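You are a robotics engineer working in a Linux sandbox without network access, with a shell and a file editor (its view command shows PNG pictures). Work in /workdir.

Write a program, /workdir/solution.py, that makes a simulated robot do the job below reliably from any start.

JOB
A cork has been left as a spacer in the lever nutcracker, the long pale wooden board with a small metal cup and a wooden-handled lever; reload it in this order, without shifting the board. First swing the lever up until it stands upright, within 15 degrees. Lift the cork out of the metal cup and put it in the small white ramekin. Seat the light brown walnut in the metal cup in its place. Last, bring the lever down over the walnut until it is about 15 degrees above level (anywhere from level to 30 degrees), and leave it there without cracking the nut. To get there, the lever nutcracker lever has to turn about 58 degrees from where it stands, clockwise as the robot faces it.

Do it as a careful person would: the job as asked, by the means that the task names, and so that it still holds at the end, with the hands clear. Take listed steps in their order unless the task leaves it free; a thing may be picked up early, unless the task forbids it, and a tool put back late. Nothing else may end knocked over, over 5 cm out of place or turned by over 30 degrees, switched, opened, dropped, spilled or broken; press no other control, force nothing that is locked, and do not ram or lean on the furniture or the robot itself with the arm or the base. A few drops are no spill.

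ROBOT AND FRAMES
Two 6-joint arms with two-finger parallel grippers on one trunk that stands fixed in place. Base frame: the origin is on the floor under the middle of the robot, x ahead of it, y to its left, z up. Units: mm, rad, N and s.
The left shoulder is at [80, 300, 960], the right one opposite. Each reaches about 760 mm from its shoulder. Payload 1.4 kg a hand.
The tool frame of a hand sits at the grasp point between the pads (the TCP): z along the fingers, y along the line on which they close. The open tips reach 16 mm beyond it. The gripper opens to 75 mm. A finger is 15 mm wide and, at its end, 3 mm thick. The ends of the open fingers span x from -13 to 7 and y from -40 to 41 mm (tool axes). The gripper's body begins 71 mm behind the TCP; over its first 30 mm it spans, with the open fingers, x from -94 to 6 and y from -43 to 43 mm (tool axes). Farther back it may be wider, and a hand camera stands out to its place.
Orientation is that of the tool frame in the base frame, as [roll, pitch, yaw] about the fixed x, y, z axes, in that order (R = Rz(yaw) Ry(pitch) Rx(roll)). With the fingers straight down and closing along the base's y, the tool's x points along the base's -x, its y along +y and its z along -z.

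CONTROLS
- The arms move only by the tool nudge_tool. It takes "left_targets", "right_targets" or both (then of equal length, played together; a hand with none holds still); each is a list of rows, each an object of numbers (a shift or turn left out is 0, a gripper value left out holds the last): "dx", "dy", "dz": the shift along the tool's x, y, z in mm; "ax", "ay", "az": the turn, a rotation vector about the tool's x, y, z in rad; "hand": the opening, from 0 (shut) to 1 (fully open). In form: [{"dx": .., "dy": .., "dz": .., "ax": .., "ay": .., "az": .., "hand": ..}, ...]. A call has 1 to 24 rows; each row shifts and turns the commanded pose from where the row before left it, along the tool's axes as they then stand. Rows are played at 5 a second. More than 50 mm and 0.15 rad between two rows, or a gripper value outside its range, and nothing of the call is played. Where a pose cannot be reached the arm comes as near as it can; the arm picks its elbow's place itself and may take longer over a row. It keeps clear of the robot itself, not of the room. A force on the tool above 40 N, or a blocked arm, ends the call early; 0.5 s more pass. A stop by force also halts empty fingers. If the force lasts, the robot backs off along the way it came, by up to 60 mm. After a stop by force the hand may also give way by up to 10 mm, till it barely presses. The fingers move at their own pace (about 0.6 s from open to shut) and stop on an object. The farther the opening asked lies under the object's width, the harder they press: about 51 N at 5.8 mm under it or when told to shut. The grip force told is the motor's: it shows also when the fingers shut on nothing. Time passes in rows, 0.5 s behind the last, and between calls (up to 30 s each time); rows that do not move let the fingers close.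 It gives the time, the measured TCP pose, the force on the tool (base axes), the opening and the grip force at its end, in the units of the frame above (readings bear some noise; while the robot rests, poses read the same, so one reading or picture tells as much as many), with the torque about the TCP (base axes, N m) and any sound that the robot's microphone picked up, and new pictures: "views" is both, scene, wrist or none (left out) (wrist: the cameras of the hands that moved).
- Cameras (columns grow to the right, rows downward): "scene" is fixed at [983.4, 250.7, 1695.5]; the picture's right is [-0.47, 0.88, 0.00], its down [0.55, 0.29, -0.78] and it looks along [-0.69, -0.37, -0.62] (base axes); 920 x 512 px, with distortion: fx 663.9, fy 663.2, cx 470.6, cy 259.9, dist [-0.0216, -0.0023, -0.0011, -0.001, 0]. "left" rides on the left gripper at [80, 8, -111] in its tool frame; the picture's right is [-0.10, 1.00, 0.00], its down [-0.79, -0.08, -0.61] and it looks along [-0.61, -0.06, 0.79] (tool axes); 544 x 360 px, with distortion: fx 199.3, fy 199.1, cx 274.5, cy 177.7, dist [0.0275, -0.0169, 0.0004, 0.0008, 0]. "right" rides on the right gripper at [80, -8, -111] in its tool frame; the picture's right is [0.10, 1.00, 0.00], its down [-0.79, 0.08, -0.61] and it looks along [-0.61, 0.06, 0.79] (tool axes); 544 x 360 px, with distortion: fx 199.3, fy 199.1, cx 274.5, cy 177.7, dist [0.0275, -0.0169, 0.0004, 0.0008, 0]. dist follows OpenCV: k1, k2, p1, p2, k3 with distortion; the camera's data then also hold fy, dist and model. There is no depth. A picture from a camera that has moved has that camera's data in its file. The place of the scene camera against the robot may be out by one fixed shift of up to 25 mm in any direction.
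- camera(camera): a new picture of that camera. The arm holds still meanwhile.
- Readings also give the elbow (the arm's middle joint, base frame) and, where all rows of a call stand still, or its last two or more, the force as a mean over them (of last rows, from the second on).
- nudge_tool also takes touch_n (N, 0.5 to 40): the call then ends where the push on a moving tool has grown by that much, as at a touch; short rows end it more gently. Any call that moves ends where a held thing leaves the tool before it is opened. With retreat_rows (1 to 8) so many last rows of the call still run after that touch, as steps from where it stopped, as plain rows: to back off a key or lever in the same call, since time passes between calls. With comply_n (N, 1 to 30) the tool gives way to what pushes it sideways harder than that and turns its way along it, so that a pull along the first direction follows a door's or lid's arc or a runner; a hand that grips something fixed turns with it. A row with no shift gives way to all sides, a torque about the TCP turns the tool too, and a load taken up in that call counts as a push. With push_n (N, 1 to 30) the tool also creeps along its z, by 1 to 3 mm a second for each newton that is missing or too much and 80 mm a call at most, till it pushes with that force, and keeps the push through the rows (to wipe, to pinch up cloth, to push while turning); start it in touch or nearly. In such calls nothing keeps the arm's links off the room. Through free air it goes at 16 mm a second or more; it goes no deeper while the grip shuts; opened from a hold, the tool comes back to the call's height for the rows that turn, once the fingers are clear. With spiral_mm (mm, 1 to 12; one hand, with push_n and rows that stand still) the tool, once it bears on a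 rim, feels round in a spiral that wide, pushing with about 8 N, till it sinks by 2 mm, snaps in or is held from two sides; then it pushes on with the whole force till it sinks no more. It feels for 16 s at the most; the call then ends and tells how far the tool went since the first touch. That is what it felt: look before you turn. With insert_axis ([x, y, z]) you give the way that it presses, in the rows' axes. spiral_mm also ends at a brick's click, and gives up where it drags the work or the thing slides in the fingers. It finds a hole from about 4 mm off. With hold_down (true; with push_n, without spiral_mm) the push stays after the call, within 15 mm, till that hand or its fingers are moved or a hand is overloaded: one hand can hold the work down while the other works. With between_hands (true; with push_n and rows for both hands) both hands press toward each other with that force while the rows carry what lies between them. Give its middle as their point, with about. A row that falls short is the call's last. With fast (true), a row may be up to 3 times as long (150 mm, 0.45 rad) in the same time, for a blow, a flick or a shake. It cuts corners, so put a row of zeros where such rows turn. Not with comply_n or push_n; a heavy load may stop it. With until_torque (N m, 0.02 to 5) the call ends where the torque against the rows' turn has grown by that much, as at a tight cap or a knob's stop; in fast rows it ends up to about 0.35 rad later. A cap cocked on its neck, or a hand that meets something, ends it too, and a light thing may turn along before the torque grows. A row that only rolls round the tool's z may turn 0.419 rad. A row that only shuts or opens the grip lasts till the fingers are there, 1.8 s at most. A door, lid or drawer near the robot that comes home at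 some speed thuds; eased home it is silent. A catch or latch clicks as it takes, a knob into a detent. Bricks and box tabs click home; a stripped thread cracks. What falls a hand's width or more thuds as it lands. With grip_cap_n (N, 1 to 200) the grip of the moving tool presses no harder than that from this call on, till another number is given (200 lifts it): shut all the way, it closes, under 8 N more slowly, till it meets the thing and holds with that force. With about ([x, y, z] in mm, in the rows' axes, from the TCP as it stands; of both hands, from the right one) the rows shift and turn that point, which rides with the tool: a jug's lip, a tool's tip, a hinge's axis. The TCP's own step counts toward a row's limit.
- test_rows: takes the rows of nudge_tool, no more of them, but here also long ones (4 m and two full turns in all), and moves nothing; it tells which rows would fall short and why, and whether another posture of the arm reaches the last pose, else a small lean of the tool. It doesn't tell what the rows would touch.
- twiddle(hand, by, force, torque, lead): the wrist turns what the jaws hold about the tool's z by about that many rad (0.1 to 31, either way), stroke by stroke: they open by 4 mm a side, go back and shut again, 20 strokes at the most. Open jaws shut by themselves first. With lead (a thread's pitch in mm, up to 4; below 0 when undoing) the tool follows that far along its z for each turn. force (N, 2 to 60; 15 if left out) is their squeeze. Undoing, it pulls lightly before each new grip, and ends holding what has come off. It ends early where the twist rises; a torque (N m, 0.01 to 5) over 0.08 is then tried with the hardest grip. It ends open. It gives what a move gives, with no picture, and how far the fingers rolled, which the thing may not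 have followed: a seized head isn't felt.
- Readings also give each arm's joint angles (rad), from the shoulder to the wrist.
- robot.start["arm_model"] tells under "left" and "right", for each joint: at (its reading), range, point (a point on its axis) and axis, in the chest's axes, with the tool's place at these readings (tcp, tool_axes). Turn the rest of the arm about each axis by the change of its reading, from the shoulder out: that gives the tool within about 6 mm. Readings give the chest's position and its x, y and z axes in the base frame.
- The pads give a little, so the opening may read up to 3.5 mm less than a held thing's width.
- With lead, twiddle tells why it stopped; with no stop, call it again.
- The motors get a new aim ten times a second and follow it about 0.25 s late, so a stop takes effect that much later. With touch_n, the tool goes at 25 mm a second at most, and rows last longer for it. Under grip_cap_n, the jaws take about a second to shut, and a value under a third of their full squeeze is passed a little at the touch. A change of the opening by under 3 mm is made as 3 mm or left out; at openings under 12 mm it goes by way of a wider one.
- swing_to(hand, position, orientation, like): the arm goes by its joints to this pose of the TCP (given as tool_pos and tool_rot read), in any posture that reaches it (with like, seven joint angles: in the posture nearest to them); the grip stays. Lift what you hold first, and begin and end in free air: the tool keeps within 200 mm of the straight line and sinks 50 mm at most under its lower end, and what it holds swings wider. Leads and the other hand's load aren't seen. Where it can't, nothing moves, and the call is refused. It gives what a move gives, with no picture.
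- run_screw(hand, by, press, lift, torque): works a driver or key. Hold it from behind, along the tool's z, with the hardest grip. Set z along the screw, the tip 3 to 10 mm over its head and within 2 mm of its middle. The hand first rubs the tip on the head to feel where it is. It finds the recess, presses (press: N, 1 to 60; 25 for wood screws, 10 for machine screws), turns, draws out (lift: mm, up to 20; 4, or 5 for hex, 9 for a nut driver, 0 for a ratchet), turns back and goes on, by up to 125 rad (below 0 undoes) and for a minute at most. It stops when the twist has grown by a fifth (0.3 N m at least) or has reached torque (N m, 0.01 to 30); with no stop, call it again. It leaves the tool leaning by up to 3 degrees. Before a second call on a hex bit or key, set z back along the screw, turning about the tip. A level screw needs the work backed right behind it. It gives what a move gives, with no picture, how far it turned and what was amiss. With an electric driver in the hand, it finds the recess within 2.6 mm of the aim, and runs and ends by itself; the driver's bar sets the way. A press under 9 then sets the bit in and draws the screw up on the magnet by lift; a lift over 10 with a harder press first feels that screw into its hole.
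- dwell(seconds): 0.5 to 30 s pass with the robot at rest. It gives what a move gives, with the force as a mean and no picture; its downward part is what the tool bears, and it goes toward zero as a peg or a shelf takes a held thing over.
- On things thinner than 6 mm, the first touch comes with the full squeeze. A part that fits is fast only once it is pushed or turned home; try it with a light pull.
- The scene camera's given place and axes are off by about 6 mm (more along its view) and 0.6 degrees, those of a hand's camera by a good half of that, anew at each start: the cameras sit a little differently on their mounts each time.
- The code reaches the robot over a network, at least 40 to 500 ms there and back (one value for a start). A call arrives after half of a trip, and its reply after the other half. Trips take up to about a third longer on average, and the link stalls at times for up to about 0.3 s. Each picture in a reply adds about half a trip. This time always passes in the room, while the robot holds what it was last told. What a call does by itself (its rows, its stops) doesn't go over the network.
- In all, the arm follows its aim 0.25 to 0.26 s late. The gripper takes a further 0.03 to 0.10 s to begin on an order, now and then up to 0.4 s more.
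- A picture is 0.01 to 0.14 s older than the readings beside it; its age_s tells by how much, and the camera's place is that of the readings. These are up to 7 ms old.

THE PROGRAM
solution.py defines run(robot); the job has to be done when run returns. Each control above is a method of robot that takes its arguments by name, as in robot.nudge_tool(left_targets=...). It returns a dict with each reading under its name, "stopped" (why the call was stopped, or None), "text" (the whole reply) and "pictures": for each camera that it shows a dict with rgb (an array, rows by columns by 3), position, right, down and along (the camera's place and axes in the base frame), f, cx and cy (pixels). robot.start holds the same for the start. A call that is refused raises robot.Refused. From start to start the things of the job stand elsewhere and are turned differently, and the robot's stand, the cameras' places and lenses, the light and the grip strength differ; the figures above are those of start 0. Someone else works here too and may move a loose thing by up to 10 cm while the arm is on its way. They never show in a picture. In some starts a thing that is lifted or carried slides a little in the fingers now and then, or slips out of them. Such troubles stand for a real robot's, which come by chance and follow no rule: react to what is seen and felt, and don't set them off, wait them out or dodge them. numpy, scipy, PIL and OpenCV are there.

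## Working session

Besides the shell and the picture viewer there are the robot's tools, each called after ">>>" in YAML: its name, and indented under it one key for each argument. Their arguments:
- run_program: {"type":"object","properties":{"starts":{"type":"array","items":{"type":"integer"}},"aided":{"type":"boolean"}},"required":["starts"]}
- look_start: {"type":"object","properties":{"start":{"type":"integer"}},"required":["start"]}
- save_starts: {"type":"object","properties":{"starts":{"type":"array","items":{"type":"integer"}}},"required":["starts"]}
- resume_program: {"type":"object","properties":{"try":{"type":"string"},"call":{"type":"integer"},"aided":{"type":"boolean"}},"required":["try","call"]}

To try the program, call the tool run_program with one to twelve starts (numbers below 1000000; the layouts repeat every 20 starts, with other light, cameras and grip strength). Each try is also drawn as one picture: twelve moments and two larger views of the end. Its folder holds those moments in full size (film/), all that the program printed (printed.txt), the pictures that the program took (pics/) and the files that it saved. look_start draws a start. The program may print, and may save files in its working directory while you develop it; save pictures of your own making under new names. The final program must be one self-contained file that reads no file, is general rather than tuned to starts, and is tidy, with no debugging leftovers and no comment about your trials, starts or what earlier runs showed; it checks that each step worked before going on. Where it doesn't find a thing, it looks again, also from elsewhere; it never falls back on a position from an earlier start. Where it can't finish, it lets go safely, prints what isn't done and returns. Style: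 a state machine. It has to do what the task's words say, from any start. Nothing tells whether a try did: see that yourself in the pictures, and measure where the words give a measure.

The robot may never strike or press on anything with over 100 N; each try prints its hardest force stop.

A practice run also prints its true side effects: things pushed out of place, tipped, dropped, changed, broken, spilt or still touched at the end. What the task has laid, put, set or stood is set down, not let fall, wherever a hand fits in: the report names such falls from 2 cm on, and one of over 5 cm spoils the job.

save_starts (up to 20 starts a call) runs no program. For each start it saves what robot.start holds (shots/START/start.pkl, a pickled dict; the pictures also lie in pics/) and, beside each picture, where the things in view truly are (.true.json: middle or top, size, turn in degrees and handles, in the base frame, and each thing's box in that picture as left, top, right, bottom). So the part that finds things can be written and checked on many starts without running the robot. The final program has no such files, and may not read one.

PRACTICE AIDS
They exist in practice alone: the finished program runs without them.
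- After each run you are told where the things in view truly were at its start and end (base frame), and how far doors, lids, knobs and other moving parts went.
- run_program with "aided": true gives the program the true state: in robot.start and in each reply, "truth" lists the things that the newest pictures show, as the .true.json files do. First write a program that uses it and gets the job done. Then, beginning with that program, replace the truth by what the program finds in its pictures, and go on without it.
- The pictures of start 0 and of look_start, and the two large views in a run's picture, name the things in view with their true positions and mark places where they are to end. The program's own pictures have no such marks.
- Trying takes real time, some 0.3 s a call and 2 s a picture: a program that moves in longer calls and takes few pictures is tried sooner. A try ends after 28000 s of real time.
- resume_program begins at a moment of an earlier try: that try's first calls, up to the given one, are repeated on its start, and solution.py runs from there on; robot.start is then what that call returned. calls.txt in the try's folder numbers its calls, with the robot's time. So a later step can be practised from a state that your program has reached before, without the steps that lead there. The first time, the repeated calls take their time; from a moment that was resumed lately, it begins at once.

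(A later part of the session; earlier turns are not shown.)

>>> run_program:
  starts: [5,20018,31019,42020,53021,64022,75023,86024,97037,108028,119026]

```text
start 5: the simulator could not run this start; take another

start 20018: the program ran to its end; ended at 320 s after 194 calls; force stops 0; side effects: none; picture: runs/020_start20018/film.png
truly, at the start (base frame, mm): lever nutcracker lever middle [510.0, -21.0, 1046.0], turned to -29.9 degrees (shut -95.0, open 6.0); bottle cork middle [510.0, -115.0, 955.0], turned 90.0 degrees; ramekin middle [590.0, 190.0, 933.0], turned 154.0 degrees; walnut middle [413.0, -54.0, 924.0], turned 66.0 degrees; nutcracker cup top [510.0, -115.0, 935.0], turned 180.0 degrees; lime middle [470.0, -407.0, 933.0], turned 90.0 degrees; kitchen scale tare button middle [634.0, 445.0, 929.0], slid to -0.0 (shut 0.0, open 2.0); top baking drawer middle [537.0, 500.0, 781.0], slid to 0.0 (shut 0.0, open 430.0); juice glass middle [640.0, -417.0, 953.0], turned 90.0 degrees; lever nutcracker middle [510.0, -35.0, 945.0], turned 180.0 degrees; bench cloth middle [448.0, 672.0, 911.0], its own corners [[557.0, 579.0, 911.0], [542.0, 776.0, 911.0], [344.0, 762.0, 911.0], [359.0, 565.0, 911.0]], 100% lying open; coffee mill drawer middle [728.0, 280.0, 950.0], turned -90.0 degrees
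truly, at the end (base frame, mm): lever nutcracker lever middle [510.0, -7.0, 1015.0], turned to -17.4 degrees (shut -95.0, open 6.0); bottle cork middle [602.0, 190.0, 934.0], turned 160.0 degrees; ramekin middle [590.0, 190.0, 933.0], turned 154.0 degrees; walnut middle [514.0, -115.0, 949.0], turned 112.0 degrees; nutcracker cup top [511.0, -115.0, 935.0], turned -180.0 degrees; lime middle [470.0, -407.0, 933.0], turned 90.0 degrees; lever nutcracker middle [511.0, -35.0, 945.0], turned -180.0 degrees; hand coffee mill crank middle [751.0, 210.0, 1108.0], turned to -0.0 degrees (shut 0.0, open 360.0); juice glass middle [640.0, -417.0, 953.0], turned 90.0 degrees; kitchen scale tare button middle [634.0, 445.0, 929.0], slid to -0.0 (shut 0.0, open 2.0); coffee mill drawer middle [728.0, 280.0, 950.0], turned -90.0 degrees; hand coffee mill middle [750.0, 280.0, 995.0], turned -90.0 degrees
truly, parts that move: lever nutcracker lever turns from -95 (shut) to 6 (open) degrees: -29.9 at the start, -92.7 to -17.4 on the way, -17.4 at the end; kitchen scale tare button slides from 0 (shut) to 2 (open) mm: -0 at the start, -0 to -0 on the way, -0 at the end; top baking drawer slides from 0 (shut) to 430 (open) mm: 0 at the start, 0 to 0 on the way, 0 at the end; hand coffee mill crank turns from 0 (shut) to 360 (open) degrees: -0 at the start, -0 to -0 on the way, -0 at the end; lever orange press lever turns from -80 (shut) to 16 (open) degrees: -80 at the start, -80 to -80 on the way, -80 at the end; bowl cupboard left door turns from 0 (shut) to 95 (open) degrees: 0 at the start, 0 to 0 on the way, 0 at the end

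start 31019: the program ran to its end; ended at 368 s after 199 calls; force stops 0; side effects: none; picture: runs/020_start31019/film.png
truly, at the start (base frame, mm): lever nutcracker lever middle [560.0, 130.0, 1046.0], turned to -29.9 degrees (shut -95.0, open 6.0); bottle cork middle [560.0, 36.0, 955.0], turned 90.0 degrees; ramekin middle [410.0, 258.0, 933.0], turned 130.0 degrees; walnut middle [388.0, -160.0, 924.0], turned 94.0 degrees; nutcracker cup top [560.0, 36.0, 935.0], turned -180.0 degrees; lime middle [520.0, -256.0, 933.0], turned 90.0 degrees; lever nutcracker middle [560.0, 116.0, 945.0], turned -180.0 degrees; bowl cupboard right door middle [390.0, -299.0, 511.0], turned to 0.0 degrees (shut 0.0, open 95.0); juice glass middle [690.0, -266.0, 953.0], turned 90.0 degrees; top baking drawer middle [587.0, 650.0, 781.0], slid to 0.0 (shut 0.0, open 430.0)
truly, at the end (base frame, mm): lever nutcracker lever middle [560.0, 144.0, 1013.0], turned to -16.6 degrees (shut -95.0, open 6.0); bottle cork middle [422.0, 256.0, 934.0], turned 147.0 degrees; ramekin middle [410.0, 258.0, 933.0], turned 130.0 degrees; walnut middle [556.0, 37.0, 949.0], turned 134.0 degrees; nutcracker cup top [560.0, 36.0, 935.0], turned -180.0 degrees; lime middle [520.0, -256.0, 933.0], turned 90.0 degrees; lever nutcracker middle [560.0, 116.0, 945.0], turned -180.0 degrees; juice glass middle [690.0, -266.0, 953.0], turned 90.0 degrees
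truly, parts that move: lever nutcracker lever turns from -95 (shut) to 6 (open) degrees: -29.9 at the start, -94.9 to -16.6 on the way, -16.6 at the end; bowl cupboard right door turns from 0 (shut) to 95 (open) degrees: 0 at the start, 0 to 0 on the way, 0 at the end; top baking drawer slides from 0 (shut) to 430 (open) mm: 0 at the start, 0 to 0 on the way, 0 at the end; hand coffee mill crank turns from 0 (shut) to 360 (open) degrees: -0 at the start, -0 to -0 on the way, -0 at the end; kitchen scale tare button slides from 0 (shut) to 2 (open) mm: -0 at the start, -0 to -0 on the way, -0 at the end; lever orange press lever turns from -80 (shut) to 16 (open) degrees: -80 at the start, -80 to -80 on the way, -80 at the end

start 42020: the program ran to its end; ended at 354 s after 200 calls; force stops 0; side effects: none; picture: runs/020_start42020/film.png
truly, at the start (base frame, mm): lever nutcracker lever middle [560.0, -109.0, 1046.0], turned to -30.0 degrees (shut -95.0, open 6.0); bottle cork middle [560.0, -203.0, 955.0], turned 90.0 degrees; ramekin middle [452.0, 133.0, 933.0], turned -108.0 degrees; walnut middle [439.0, -168.0, 924.0], turned -165.0 degrees; nutcracker cup top [560.0, -203.0, 935.0], turned -180.0 degrees; lime middle [520.0, -495.0, 933.0], turned 90.0 degrees; lever nutcracker middle [560.0, -123.0, 945.0], turned -180.0 degrees; top baking drawer middle [587.0, 400.0, 781.0], slid to 0.0 (shut 0.0, open 430.0); bench cloth middle [498.0, 572.0, 911.0], its own corners [[607.0, 479.0, 911.0], [592.0, 676.0, 911.0], [394.0, 662.0, 911.0], [409.0, 465.0, 911.0]], 100% lying open; kitchen scale tare button middle [684.0, 345.0, 929.0], slid to -0.0 (shut 0.0, open 2.0); third baking drawer middle [586.0, 400.0, 636.0], slid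 to 0.0 (shut 0.0, open 430.0); bowl cupboard left door middle [390.0, -151.0, 511.0], turned to 0.0 degrees (shut 0.0, open 95.0); juice glass middle [690.0, -505.0, 953.0], turned 90.0 degrees
truly, at the end (base frame, mm): lever nutcracker lever middle [560.0, -96.0, 1018.0], turned to -18.4 degrees (shut -95.0, open 6.0); bottle cork middle [454.0, 135.0, 934.0], turned 171.0 degrees; ramekin middle [452.0, 133.0, 933.0], turned -108.0 degrees; walnut middle [563.0, -206.0, 950.0], turned -93.0 degrees; nutcracker cup top [560.0, -203.0, 935.0], turned 180.0 degrees; lever nutcracker middle [560.0, -123.0, 945.0], turned 180.0 degrees; lime middle [520.0, -495.0, 933.0], turned 90.0 degrees; kitchen scale tare button middle [684.0, 345.0, 929.0], slid to -0.0 (shut 0.0, open 2.0)
truly, parts that move: lever nutcracker lever turns from -95 (shut) to 6 (open) degrees: -30 at the start, -94.5 to -18.4 on the way, -18.4 at the end; top baking drawer slides from 0 (shut) to 430 (open) mm: 0 at the start, 0 to 0 on the way, 0 at the end; kitchen scale tare button slides from 0 (shut) to 2 (open) mm: -0 at the start, -0 to -0 on the way, -0 at the end; third baking drawer slides from 0 (shut) to 430 (open) mm: 0 at the start, 0 to 0 on the way, 0 at the end; bowl cupboard left door turns from 0 (shut) to 95 (open) degrees: 0 at the start, 0 to 0 on the way, 0 at the end; hand coffee mill crank turns from 0 (shut) to 360 (open) degrees: -0 at the start, -0 to -0 on the way, -0 at the end; lever orange press lever turns from -80 (shut) to 16 (open) degrees: -80 at the start, -80 to -80 on the way, -80 at the end

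start 53021: the program ran to its end; ended at 340 s after 196 calls; force stops 0; side effects: none; picture: runs/020_start53021/film.png
truly, at the start (base frame, mm): lever nutcracker lever middle [560.0, 86.0, 1046.0], turned to -30.0 degrees (shut -95.0, open 6.0); bottle cork middle [560.0, -8.0, 955.0], turned 90.0 degrees; ramekin middle [646.0, 284.0, 933.0], turned 170.0 degrees; walnut middle [475.0, 32.0, 924.0], turned -92.0 degrees; nutcracker cup top [560.0, -8.0, 935.0], turned -180.0 degrees; lime middle [520.0, -300.0, 933.0], turned 90.0 degrees; top baking drawer middle [587.0, 450.0, 781.0], slid to 0.0 (shut 0.0, open 430.0); lever nutcracker middle [560.0, 72.0, 945.0], turned -180.0 degrees; bench cloth middle [498.0, 622.0, 911.0], its own corners [[607.0, 529.0, 911.0], [592.0, 726.0, 911.0], [394.0, 712.0, 911.0], [409.0, 515.0, 911.0]], 100% lying open; juice glass middle [690.0, -310.0, 953.0], turned 90.0 degrees; kitchen scale tare button middle [684.0, 395.0, 929.0], slid to -0.0 (shut 0.0, open 2.0); third baking drawer middle [586.0, 450.0, 636.0], slid to 0.0 (shut 0.0, open 430.0); medium mixing bowl middle [552.0, -327.0, 557.0], turned -94.0 degrees; bowl cupboard right door middle [390.0, -499.0, 511.0], turned to 0.0 degrees (shut 0.0, open 95.0); bowl cupboard left door middle [390.0, -101.0, 511.0], turned to 0.0 degrees (shut 0.0, open 95.0)
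truly, at the end (base frame, mm): lever nutcracker lever middle [560.0, 101.0, 1010.0], turned to -15.4 degrees (shut -95.0, open 6.0); bottle cork middle [654.0, 283.0, 934.0], turned 160.0 degrees; ramekin middle [646.0, 284.0, 933.0], turned 170.0 degrees; walnut middle [565.0, -11.0, 950.0], turned 8.0 degrees; nutcracker cup top [560.0, -8.0, 935.0], turned -180.0 degrees; lime middle [520.0, -300.0, 933.0], turned 90.0 degrees; lever nutcracker middle [560.0, 72.0, 945.0], turned -180.0 degrees; juice glass middle [690.0, -310.0, 953.0], turned 90.0 degrees; hand coffee mill crank middle [801.0, 160.0, 1108.0], turned to -0.0 degrees (shut 0.0, open 360.0)
truly, parts that move: lever nutcracker lever turns from -95 (shut) to 6 (open) degrees: -30 at the start, -95 to -15.4 on the way, -15.4 at the end; top baking drawer slides from 0 (shut) to 430 (open) mm: 0 at the start, 0 to 0 on the way, 0 at the end; kitchen scale tare button slides from 0 (shut) to 2 (open) mm: -0 at the start, -0 to -0 on the way, -0 at the end; third baking drawer slides from 0 (shut) to 430 (open) mm: 0 at the start, 0 to 0 on the way, 0 at the end; bowl cupboard right door turns from 0 (shut) to 95 (open) degrees: 0 at the start, 0 to 0 on the way, 0 at the end; bowl cupboard left door turns from 0 (shut) to 95 (open) degrees: 0 at the start, 0 to 0 on the way, 0 at the end; hand coffee mill crank turns from 0 (shut) to 360 (open) degrees: -0 at the start, -0 to -0 on the way, -0 at the end

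start 64022: the program ran to its end; ended at 422 s after 196 calls; force stops 0; side effects: none; picture: runs/020_start64022/film.png
truly, at the start (base frame, mm): lever nutcracker lever middle [560.0, -14.0, 1046.0], turned to -29.9 degrees (shut -95.0, open 6.0); bottle cork middle [560.0, -108.0, 955.0], turned 90.0 degrees; ramekin middle [579.0, 296.0, 933.0], turned -114.0 degrees; walnut middle [498.0, -267.0, 924.0], turned 19.0 degrees; nutcracker cup top [560.0, -108.0, 935.0], turned -180.0 degrees; lime middle [520.0, -400.0, 933.0], turned 90.0 degrees; bench cloth middle [498.0, 522.0, 911.0], its own corners [[607.0, 429.0, 911.0], [592.0, 626.0, 911.0], [394.0, 612.0, 911.0], [409.0, 415.0, 911.0]], 100% lying open; top baking drawer middle [587.0, 350.0, 781.0], slid to 0.0 (shut 0.0, open 430.0); lever nutcracker middle [560.0, -28.0, 945.0], turned -180.0 degrees; third baking drawer middle [586.0, 350.0, 636.0], slid to 0.0 (shut 0.0, open 430.0); kitchen scale tare button middle [684.0, 295.0, 929.0], slid to -0.0 (shut 0.0, open 2.0); bowl cupboard left door middle [390.0, -201.0, 511.0], turned to 0.0 degrees (shut 0.0, open 95.0); juice glass middle [690.0, -410.0, 953.0], turned 90.0 degrees
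truly, at the end (base frame, mm): lever nutcracker lever middle [560.0, 0.0, 1013.0], turned to -16.3 degrees (shut -95.0, open 6.0); bottle cork middle [584.0, 296.0, 934.0], turned 159.0 degrees; ramekin middle [579.0, 296.0, 933.0], turned -114.0 degrees; walnut middle [563.0, -108.0, 949.0], turned 104.0 degrees; nutcracker cup top [560.0, -108.0, 935.0], turned -180.0 degrees; lime middle [520.0, -400.0, 933.0], turned 90.0 degrees; lever nutcracker middle [560.0, -28.0, 945.0], turned -180.0 degrees; kitchen scale tare button middle [684.0, 295.0, 929.0], slid to -0.0 (shut 0.0, open 2.0); bench cloth middle [498.0, 522.0, 911.0], its own corners [[607.0, 429.0, 911.0], [592.0, 626.0, 911.0], [394.0, 612.0, 911.0], [409.0, 415.0, 911.0]], 100% lying open; juice glass middle [690.0, -410.0, 953.0], turned 90.0 degrees
truly, parts that move: lever nutcracker lever turns from -95 (shut) to 6 (open) degrees: -29.9 at the start, -93.4 to -16.3 on the way, -16.3 at the end; top baking drawer slides from 0 (shut) to 430 (open) mm: 0 at the start, 0 to 0 on the way, 0 at the end; third baking drawer slides from 0 (shut) to 430 (open) mm: 0 at the start, 0 to 0 on the way, 0 at the end; kitchen scale tare button slides from 0 (shut) to 2 (open) mm: -0 at the start, -0 to -0 on the way, -0 at the end; bowl cupboard left door turns from 0 (shut) to 95 (open) degrees: 0 at the start, 0 to 0 on the way, 0 at the end; hand coffee mill crank turns from 0 (shut) to 360 (open) degrees: -0 at the start, -0 to -0 on the way, -0 at the end; stand mixer beater turns from 0 (shut) to 180 (open) degrees: 0 at the start, 0 to 0 on the way, 0 at the end

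start 75023: the program ran to its end; ended at 326 s after 190 calls; force stops 0; side effects: none; picture: runs/020_start75023/film.png
truly, at the start (base frame, mm): lever nutcracker lever middle [510.0, -62.0, 1046.0], turned to -30.0 degrees (shut -95.0, open 6.0); bottle cork middle [510.0, -156.0, 955.0], turned 90.0 degrees; ramekin middle [483.0, 194.0, 933.0], turned -107.0 degrees; walnut middle [390.0, -213.0, 924.0], turned 132.0 degrees; nutcracker cup top [510.0, -156.0, 935.0], turned -180.0 degrees; lime middle [470.0, -448.0, 933.0], turned 90.0 degrees; bench cloth middle [448.0, 622.0, 911.0], its own corners [[557.0, 529.0, 911.0], [542.0, 726.0, 911.0], [344.0, 712.0, 911.0], [359.0, 515.0, 911.0]], 100% lying open; top baking drawer middle [537.0, 450.0, 781.0], slid to 0.0 (shut 0.0, open 430.0); juice glass middle [640.0, -458.0, 953.0], turned 90.0 degrees; coffee mill drawer middle [728.0, 230.0, 950.0], turned -90.0 degrees; lever nutcracker middle [510.0, -76.0, 945.0], turned -180.0 degrees
truly, at the end (base frame, mm): lever nutcracker lever middle [510.0, -48.0, 1013.0], turned to -16.7 degrees (shut -95.0, open 6.0); bottle cork middle [492.0, 194.0, 934.0], turned 141.0 degrees; ramekin middle [483.0, 194.0, 933.0], turned -107.0 degrees; walnut middle [511.0, -155.0, 949.0], turned 154.0 degrees; nutcracker cup top [510.0, -156.0, 935.0], turned -180.0 degrees; lever nutcracker middle [510.0, -76.0, 945.0], turned -180.0 degrees; lime middle [470.0, -448.0, 933.0], turned 90.0 degrees; hand coffee mill crank middle [751.0, 160.0, 1108.0], turned to -0.0 degrees (shut 0.0, open 360.0); kitchen scale tare button middle [634.0, 395.0, 929.0], slid to -0.0 (shut 0.0, open 2.0); juice glass middle [640.0, -458.0, 953.0],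 turned 90.0 degrees; coffee mill drawer middle [728.0, 230.0, 950.0], turned -90.0 degrees
truly, parts that move: lever nutcracker lever turns from -95 (shut) to 6 (open) degrees: -30 at the start, -93.6 to -16.7 on the way, -16.7 at the end; top baking drawer slides from 0 (shut) to 430 (open) mm: 0 at the start, 0 to 0 on the way, 0 at the end; hand coffee mill crank turns from 0 (shut) to 360 (open) degrees: -0 at the start, -0 to -0 on the way, -0 at the end; kitchen scale tare button slides from 0 (shut) to 2 (open) mm: -0 at the start, -0 to -0 on the way, -0 at the end; lever orange press lever turns from -80 (shut) to 16 (open) degrees: -80 at the start, -80 to -80 on the way, -80 at the end; bowl cupboard left door turns from 0 (shut) to 95 (open) degrees: 0 at the start, 0 to 0 on the way, 0 at the end

start 86024: the program ran to its end; ended at 363 s after 207 calls; force stops 0; side effects: none; picture: runs/020_start86024/film.png
truly, at the start (base frame, mm): lever nutcracker lever middle [560.0, -12.0, 1046.0], turned to -30.0 degrees (shut -95.0, open 6.0); bottle cork middle [560.0, -106.0, 955.0], turned 90.0 degrees; ramekin middle [577.0, 204.0, 933.0], turned -15.0 degrees; walnut middle [430.0, -330.0, 924.0], turned -87.0 degrees; nutcracker cup top [560.0, -106.0, 935.0], turned 180.0 degrees; lime middle [520.0, -398.0, 933.0], turned 90.0 degrees; top baking drawer middle [587.0, 500.0, 781.0], slid to 0.0 (shut 0.0, open 430.0); lever nutcracker middle [560.0, -26.0, 945.0], turned 180.0 degrees; juice glass middle [690.0, -408.0, 953.0], turned 90.0 degrees; kitchen scale tare button middle [684.0, 445.0, 929.0], slid to -0.0 (shut 0.0, open 2.0); bowl cupboard right door middle [390.0, -449.0, 511.0], turned to 0.0 degrees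 (shut 0.0, open 95.0); bench cloth middle [498.0, 672.0, 911.0], its own corners [[607.0, 579.0, 911.0], [592.0, 776.0, 911.0], [394.0, 762.0, 911.0], [409.0, 565.0, 911.0]], 100% lying open; third baking drawer middle [586.0, 500.0, 636.0], slid to 0.0 (shut 0.0, open 430.0)
truly, at the end (base frame, mm): lever nutcracker lever middle [560.0, 1.0, 1016.0], turned to -17.7 degrees (shut -95.0, open 6.0); bottle cork middle [584.0, 204.0, 934.0], turned 169.0 degrees; ramekin middle [577.0, 204.0, 933.0], turned -16.0 degrees; walnut middle [565.0, -107.0, 949.0], turned 9.0 degrees; nutcracker cup top [560.0, -106.0, 935.0], turned -180.0 degrees; lime middle [520.0, -398.0, 933.0], turned 90.0 degrees; lever nutcracker middle [560.0, -26.0, 945.0], turned -180.0 degrees; hand coffee mill crank middle [801.0, 210.0, 1108.0], turned to -0.0 degrees (shut 0.0, open 360.0)
truly, parts that move: lever nutcracker lever turns from -95 (shut) to 6 (open) degrees: -30 at the start, -94.4 to -17.7 on the way, -17.7 at the end; top baking drawer slides from 0 (shut) to 430 (open) mm: 0 at the start, 0 to 0 on the way, 0 at the end; kitchen scale tare button slides from 0 (shut) to 2 (open) mm: -0 at the start, -0 to -0 on the way, -0 at the end; bowl cupboard right door turns from 0 (shut) to 95 (open) degrees: 0 at the start, 0 to 0 on the way, 0 at the end; third baking drawer slides from 0 (shut) to 430 (open) mm: 0 at the start, 0 to 0 on the way, 0 at the end; hand coffee mill crank turns from 0 (shut) to 360 (open) degrees: -0 at the start, -0 to -0 on the way, -0 at the end; lever orange press lever turns from -80 (shut) to 16 (open) degrees: -80 at the start, -80 to -80 on the way, -80 at the end

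start 97037: the program ran to its end; ended at 402 s after 248 calls; force stops 0; side effects: none; picture: runs/020_start97037/film.png
truly, at the start (base frame, mm): lever nutcracker lever middle [660.0, -62.0, 1046.0], turned to -29.9 degrees (shut -95.0, open 6.0); bottle cork middle [660.0, -156.0, 955.0], turned 90.0 degrees; ramekin middle [578.0, 213.0, 933.0], turned -138.0 degrees; walnut middle [570.0, -296.0, 924.0], turned -124.0 degrees; nutcracker cup top [660.0, -156.0, 935.0], turned 180.0 degrees; lime middle [620.0, -448.0, 933.0], turned 90.0 degrees; top baking drawer middle [687.0, 450.0, 781.0], slid to 0.0 (shut 0.0, open 430.0); lever nutcracker middle [660.0, -76.0, 945.0], turned 180.0 degrees; bench cloth middle [598.0, 622.0, 911.0], its own corners [[707.0, 529.0, 911.0], [692.0, 726.0, 911.0], [494.0, 712.0, 911.0], [509.0, 515.0, 911.0]], 100% lying open; kitchen scale tare button middle [784.0, 395.0, 929.0], slid to -0.0 (shut 0.0, open 2.0); third baking drawer middle [686.0, 450.0, 636.0], slid to 0.0 (shut 0.0, open 430.0); medium mixing bowl middle [652.0, -327.0, 557.0], turned -94.0 degrees; juice glass middle [790.0, -458.0, 953.0], turned 90.0 degrees; bowl cupboard right door middle [490.0, -499.0, 511.0], turned to 0.0 degrees (shut 0.0, open 95.0); bowl cupboard left door middle [490.0, -101.0, 511.0], turned to 0.0 degrees (shut 0.0, open 95.0)
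truly, at the end (base frame, mm): lever nutcracker lever middle [660.0, -49.0, 1018.0], turned to -18.6 degrees (shut -95.0, open 6.0); bottle cork middle [585.0, 212.0, 934.0], turned -173.0 degrees; ramekin middle [578.0, 213.0, 933.0], turned -138.0 degrees; walnut middle [662.0, -155.0, 949.0], turned -83.0 degrees; nutcracker cup top [660.0, -156.0, 935.0], turned 180.0 degrees; lever nutcracker middle [660.0, -76.0, 945.0], turned 180.0 degrees; lime middle [620.0, -448.0, 933.0], turned 90.0 degrees
truly, parts that move: lever nutcracker lever turns from -95 (shut) to 6 (open) degrees: -29.9 at the start, -93.6 to -18.6 on the way, -18.6 at the end; top baking drawer slides from 0 (shut) to 430 (open) mm: 0 at the start, 0 to 0 on the way, 0 at the end; kitchen scale tare button slides from 0 (shut) to 2 (open) mm: -0 at the start, -0 to -0 on the way, -0 at the end; third baking drawer slides from 0 (shut) to 430 (open) mm: 0 at the start, 0 to 0 on the way, 0 at the end; bowl cupboard right door turns from 0 (shut) to 95 (open) degrees: 0 at the start, 0 to 0 on the way, 0 at the end; bowl cupboard left door turns from 0 (shut) to 95 (open) degrees: 0 at the start, 0 to 0 on the way, 0 at the end; hand coffee mill crank turns from 0 (shut) to 360 (open) degrees: -0 at the start, -0 to -0 on the way, -0 at the end; lever orange press lever turns from -80 (shut) to 16 (open) degrees: -80 at the start, -80 to -80 on the way, -80 at the end

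start 108028: the program ran to its end; ended at 400 s after 201 calls; force stops 0; side effects: none; picture: runs/020_start108028/film.png
truly, at the start (base frame, mm): lever nutcracker lever middle [560.0, -97.0, 1046.0], turned to -29.9 degrees (shut -95.0, open 6.0); bottle cork middle [560.0, -191.0, 955.0], turned 90.0 degrees; ramekin middle [551.0, 138.0, 933.0], turned -38.0 degrees; walnut middle [579.0, -290.0, 924.0], turned 91.0 degrees; nutcracker cup top [560.0, -191.0, 935.0], turned 180.0 degrees; lime middle [520.0, -483.0, 933.0], turned 90.0 degrees; lever nutcracker middle [560.0, -111.0, 945.0], turned 180.0 degrees; top baking drawer middle [587.0, 450.0, 781.0], slid to 0.0 (shut 0.0, open 430.0); bench cloth middle [498.0, 622.0, 911.0], its own corners [[607.0, 529.0, 911.0], [592.0, 726.0, 911.0], [394.0, 712.0, 911.0], [409.0, 515.0, 911.0]], 100% lying open; kitchen scale tare button middle [684.0, 395.0, 929.0], slid to -0.0 (shut 0.0, open 2.0); third baking drawer middle [586.0, 450.0, 636.0], slid to 0.0 (shut 0.0, open 430.0); medium mixing bowl middle [552.0, -327.0, 557.0], turned -94.0 degrees; bowl cupboard right door middle [390.0, -499.0, 511.0], turned to 0.0 degrees (shut 0.0, open 95.0); bowl cupboard left door middle [390.0, -101.0, 511.0], turned to 0.0 degrees (shut 0.0, open 95.0); juice glass middle [690.0, -493.0, 953.0], turned 90.0 degrees
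truly, at the end (base frame, mm): lever nutcracker lever middle [561.0, -83.0, 1011.0], turned to -15.9 degrees (shut -95.0, open 6.0); bottle cork middle [556.0, 147.0, 934.0], turned 163.0 degrees; ramekin middle [551.0, 138.0, 933.0], turned -38.0 degrees; walnut middle [565.0, -194.0, 948.0], turned 100.0 degrees; nutcracker cup top [563.0, -192.0, 935.0], turned -179.0 degrees; lever nutcracker middle [562.0, -111.0, 945.0], turned -179.0 degrees; lime middle [520.0, -483.0, 933.0], turned 90.0 degrees
truly, parts that move: lever nutcracker lever turns from -95 (shut) to 6 (open) degrees: -29.9 at the start, -94.7 to -15.9 on the way, -15.9 at the end; top baking drawer slides from 0 (shut) to 430 (open) mm: 0 at the start, 0 to 0 on the way, 0 at the end; kitchen scale tare button slides from 0 (shut) to 2 (open) mm: -0 at the start, -0 to -0 on the way, -0 at the end; third baking drawer slides from 0 (shut) to 430 (open) mm: 0 at the start, 0 to 0 on the way, 0 at the end; bowl cupboard right door turns from 0 (shut) to 95 (open) degrees: 0 at the start, 0 to 0 on the way, 0 at the end; bowl cupboard left door turns from 0 (shut) to 95 (open) degrees: 0 at the start, 0 to 0 on the way, 0 at the end; hand coffee mill crank turns from 0 (shut) to 360 (open) degrees: -0 at the start, -0 to -0 on the way, -0 at the end; lever orange press lever turns from -80 (shut) to 16 (open) degrees: -80 at the start, -80 to -80 on the way, -80 at the end

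start 119026: the program ran to its end; ended at 361 s after 192 calls; force stops 0; side effects: none; picture: runs/020_start119026/film.png
truly, at the start (base frame, mm): lever nutcracker lever middle [560.0, -137.0, 1046.0], turned to -30.0 degrees (shut -95.0, open 6.0); bottle cork middle [560.0, -231.0, 955.0], turned 90.0 degrees; ramekin middle [556.0, 123.0, 933.0], turned 57.0 degrees; walnut middle [398.0, -268.0, 924.0], turned -78.0 degrees; nutcracker cup top [560.0, -231.0, 935.0], turned -180.0 degrees; lever nutcracker middle [560.0, -151.0, 945.0], turned -180.0 degrees; top baking drawer middle [587.0, 400.0, 781.0], slid to 0.0 (shut 0.0, open 430.0); bench cloth middle [498.0, 572.0, 911.0], its own corners [[607.0, 479.0, 911.0], [592.0, 676.0, 911.0], [394.0, 662.0, 911.0], [409.0, 465.0, 911.0]], 100% lying open; lime middle [520.0, -523.0, 933.0], turned 90.0 degrees; third baking drawer middle [586.0, 400.0, 636.0], slid to 0.0 (shut 0.0, open 430.0); bowl cupboard left door middle [390.0, -151.0, 511.0], turned to 0.0 degrees (shut 0.0, open 95.0)
truly, at the end (base frame, mm): lever nutcracker lever middle [561.0, -122.0, 1009.0], turned to -15.0 degrees (shut -95.0, open 6.0); bottle cork middle [561.0, 132.0, 934.0], turned 162.0 degrees; ramekin middle [555.0, 123.0, 933.0], turned 57.0 degrees; walnut middle [565.0, -232.0, 949.0], turned 7.0 degrees; nutcracker cup top [561.0, -231.0, 935.0], turned -180.0 degrees; lever nutcracker middle [561.0, -151.0, 945.0], turned -180.0 degrees; lime middle [520.0, -523.0, 933.0], turned 90.0 degrees; kitchen scale tare button middle [684.0, 345.0, 929.0], slid to -0.0 (shut 0.0, open 2.0)
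truly, parts that move: lever nutcracker lever turns from -95 (shut) to 6 (open) degrees: -30 at the start, -94.9 to -15 on the way, -15 at the end; top baking drawer slides from 0 (shut) to 430 (open) mm: 0 at the start, 0 to 0 on the way, 0 at the end; third baking drawer slides from 0 (shut) to 430 (open) mm: 0 at the start, 0 to 0 on the way, 0 at the end; bowl cupboard left door turns from 0 (shut) to 95 (open) degrees: 0 at the start, 0 to 0 on the way, 0 at the end; kitchen scale tare button slides from 0 (shut) to 2 (open) mm: -0 at the start, -0 to -0 on the way, -0 at the end; hand coffee mill crank turns from 0 (shut) to 360 (open) degrees: -0 at the start, -0 to -0 on the way, -0 at the end; lever orange press lever turns from -80 (shut) to 16 (open) degrees: -80 at the start, -80 to -80 on the way, -80 at the end
```

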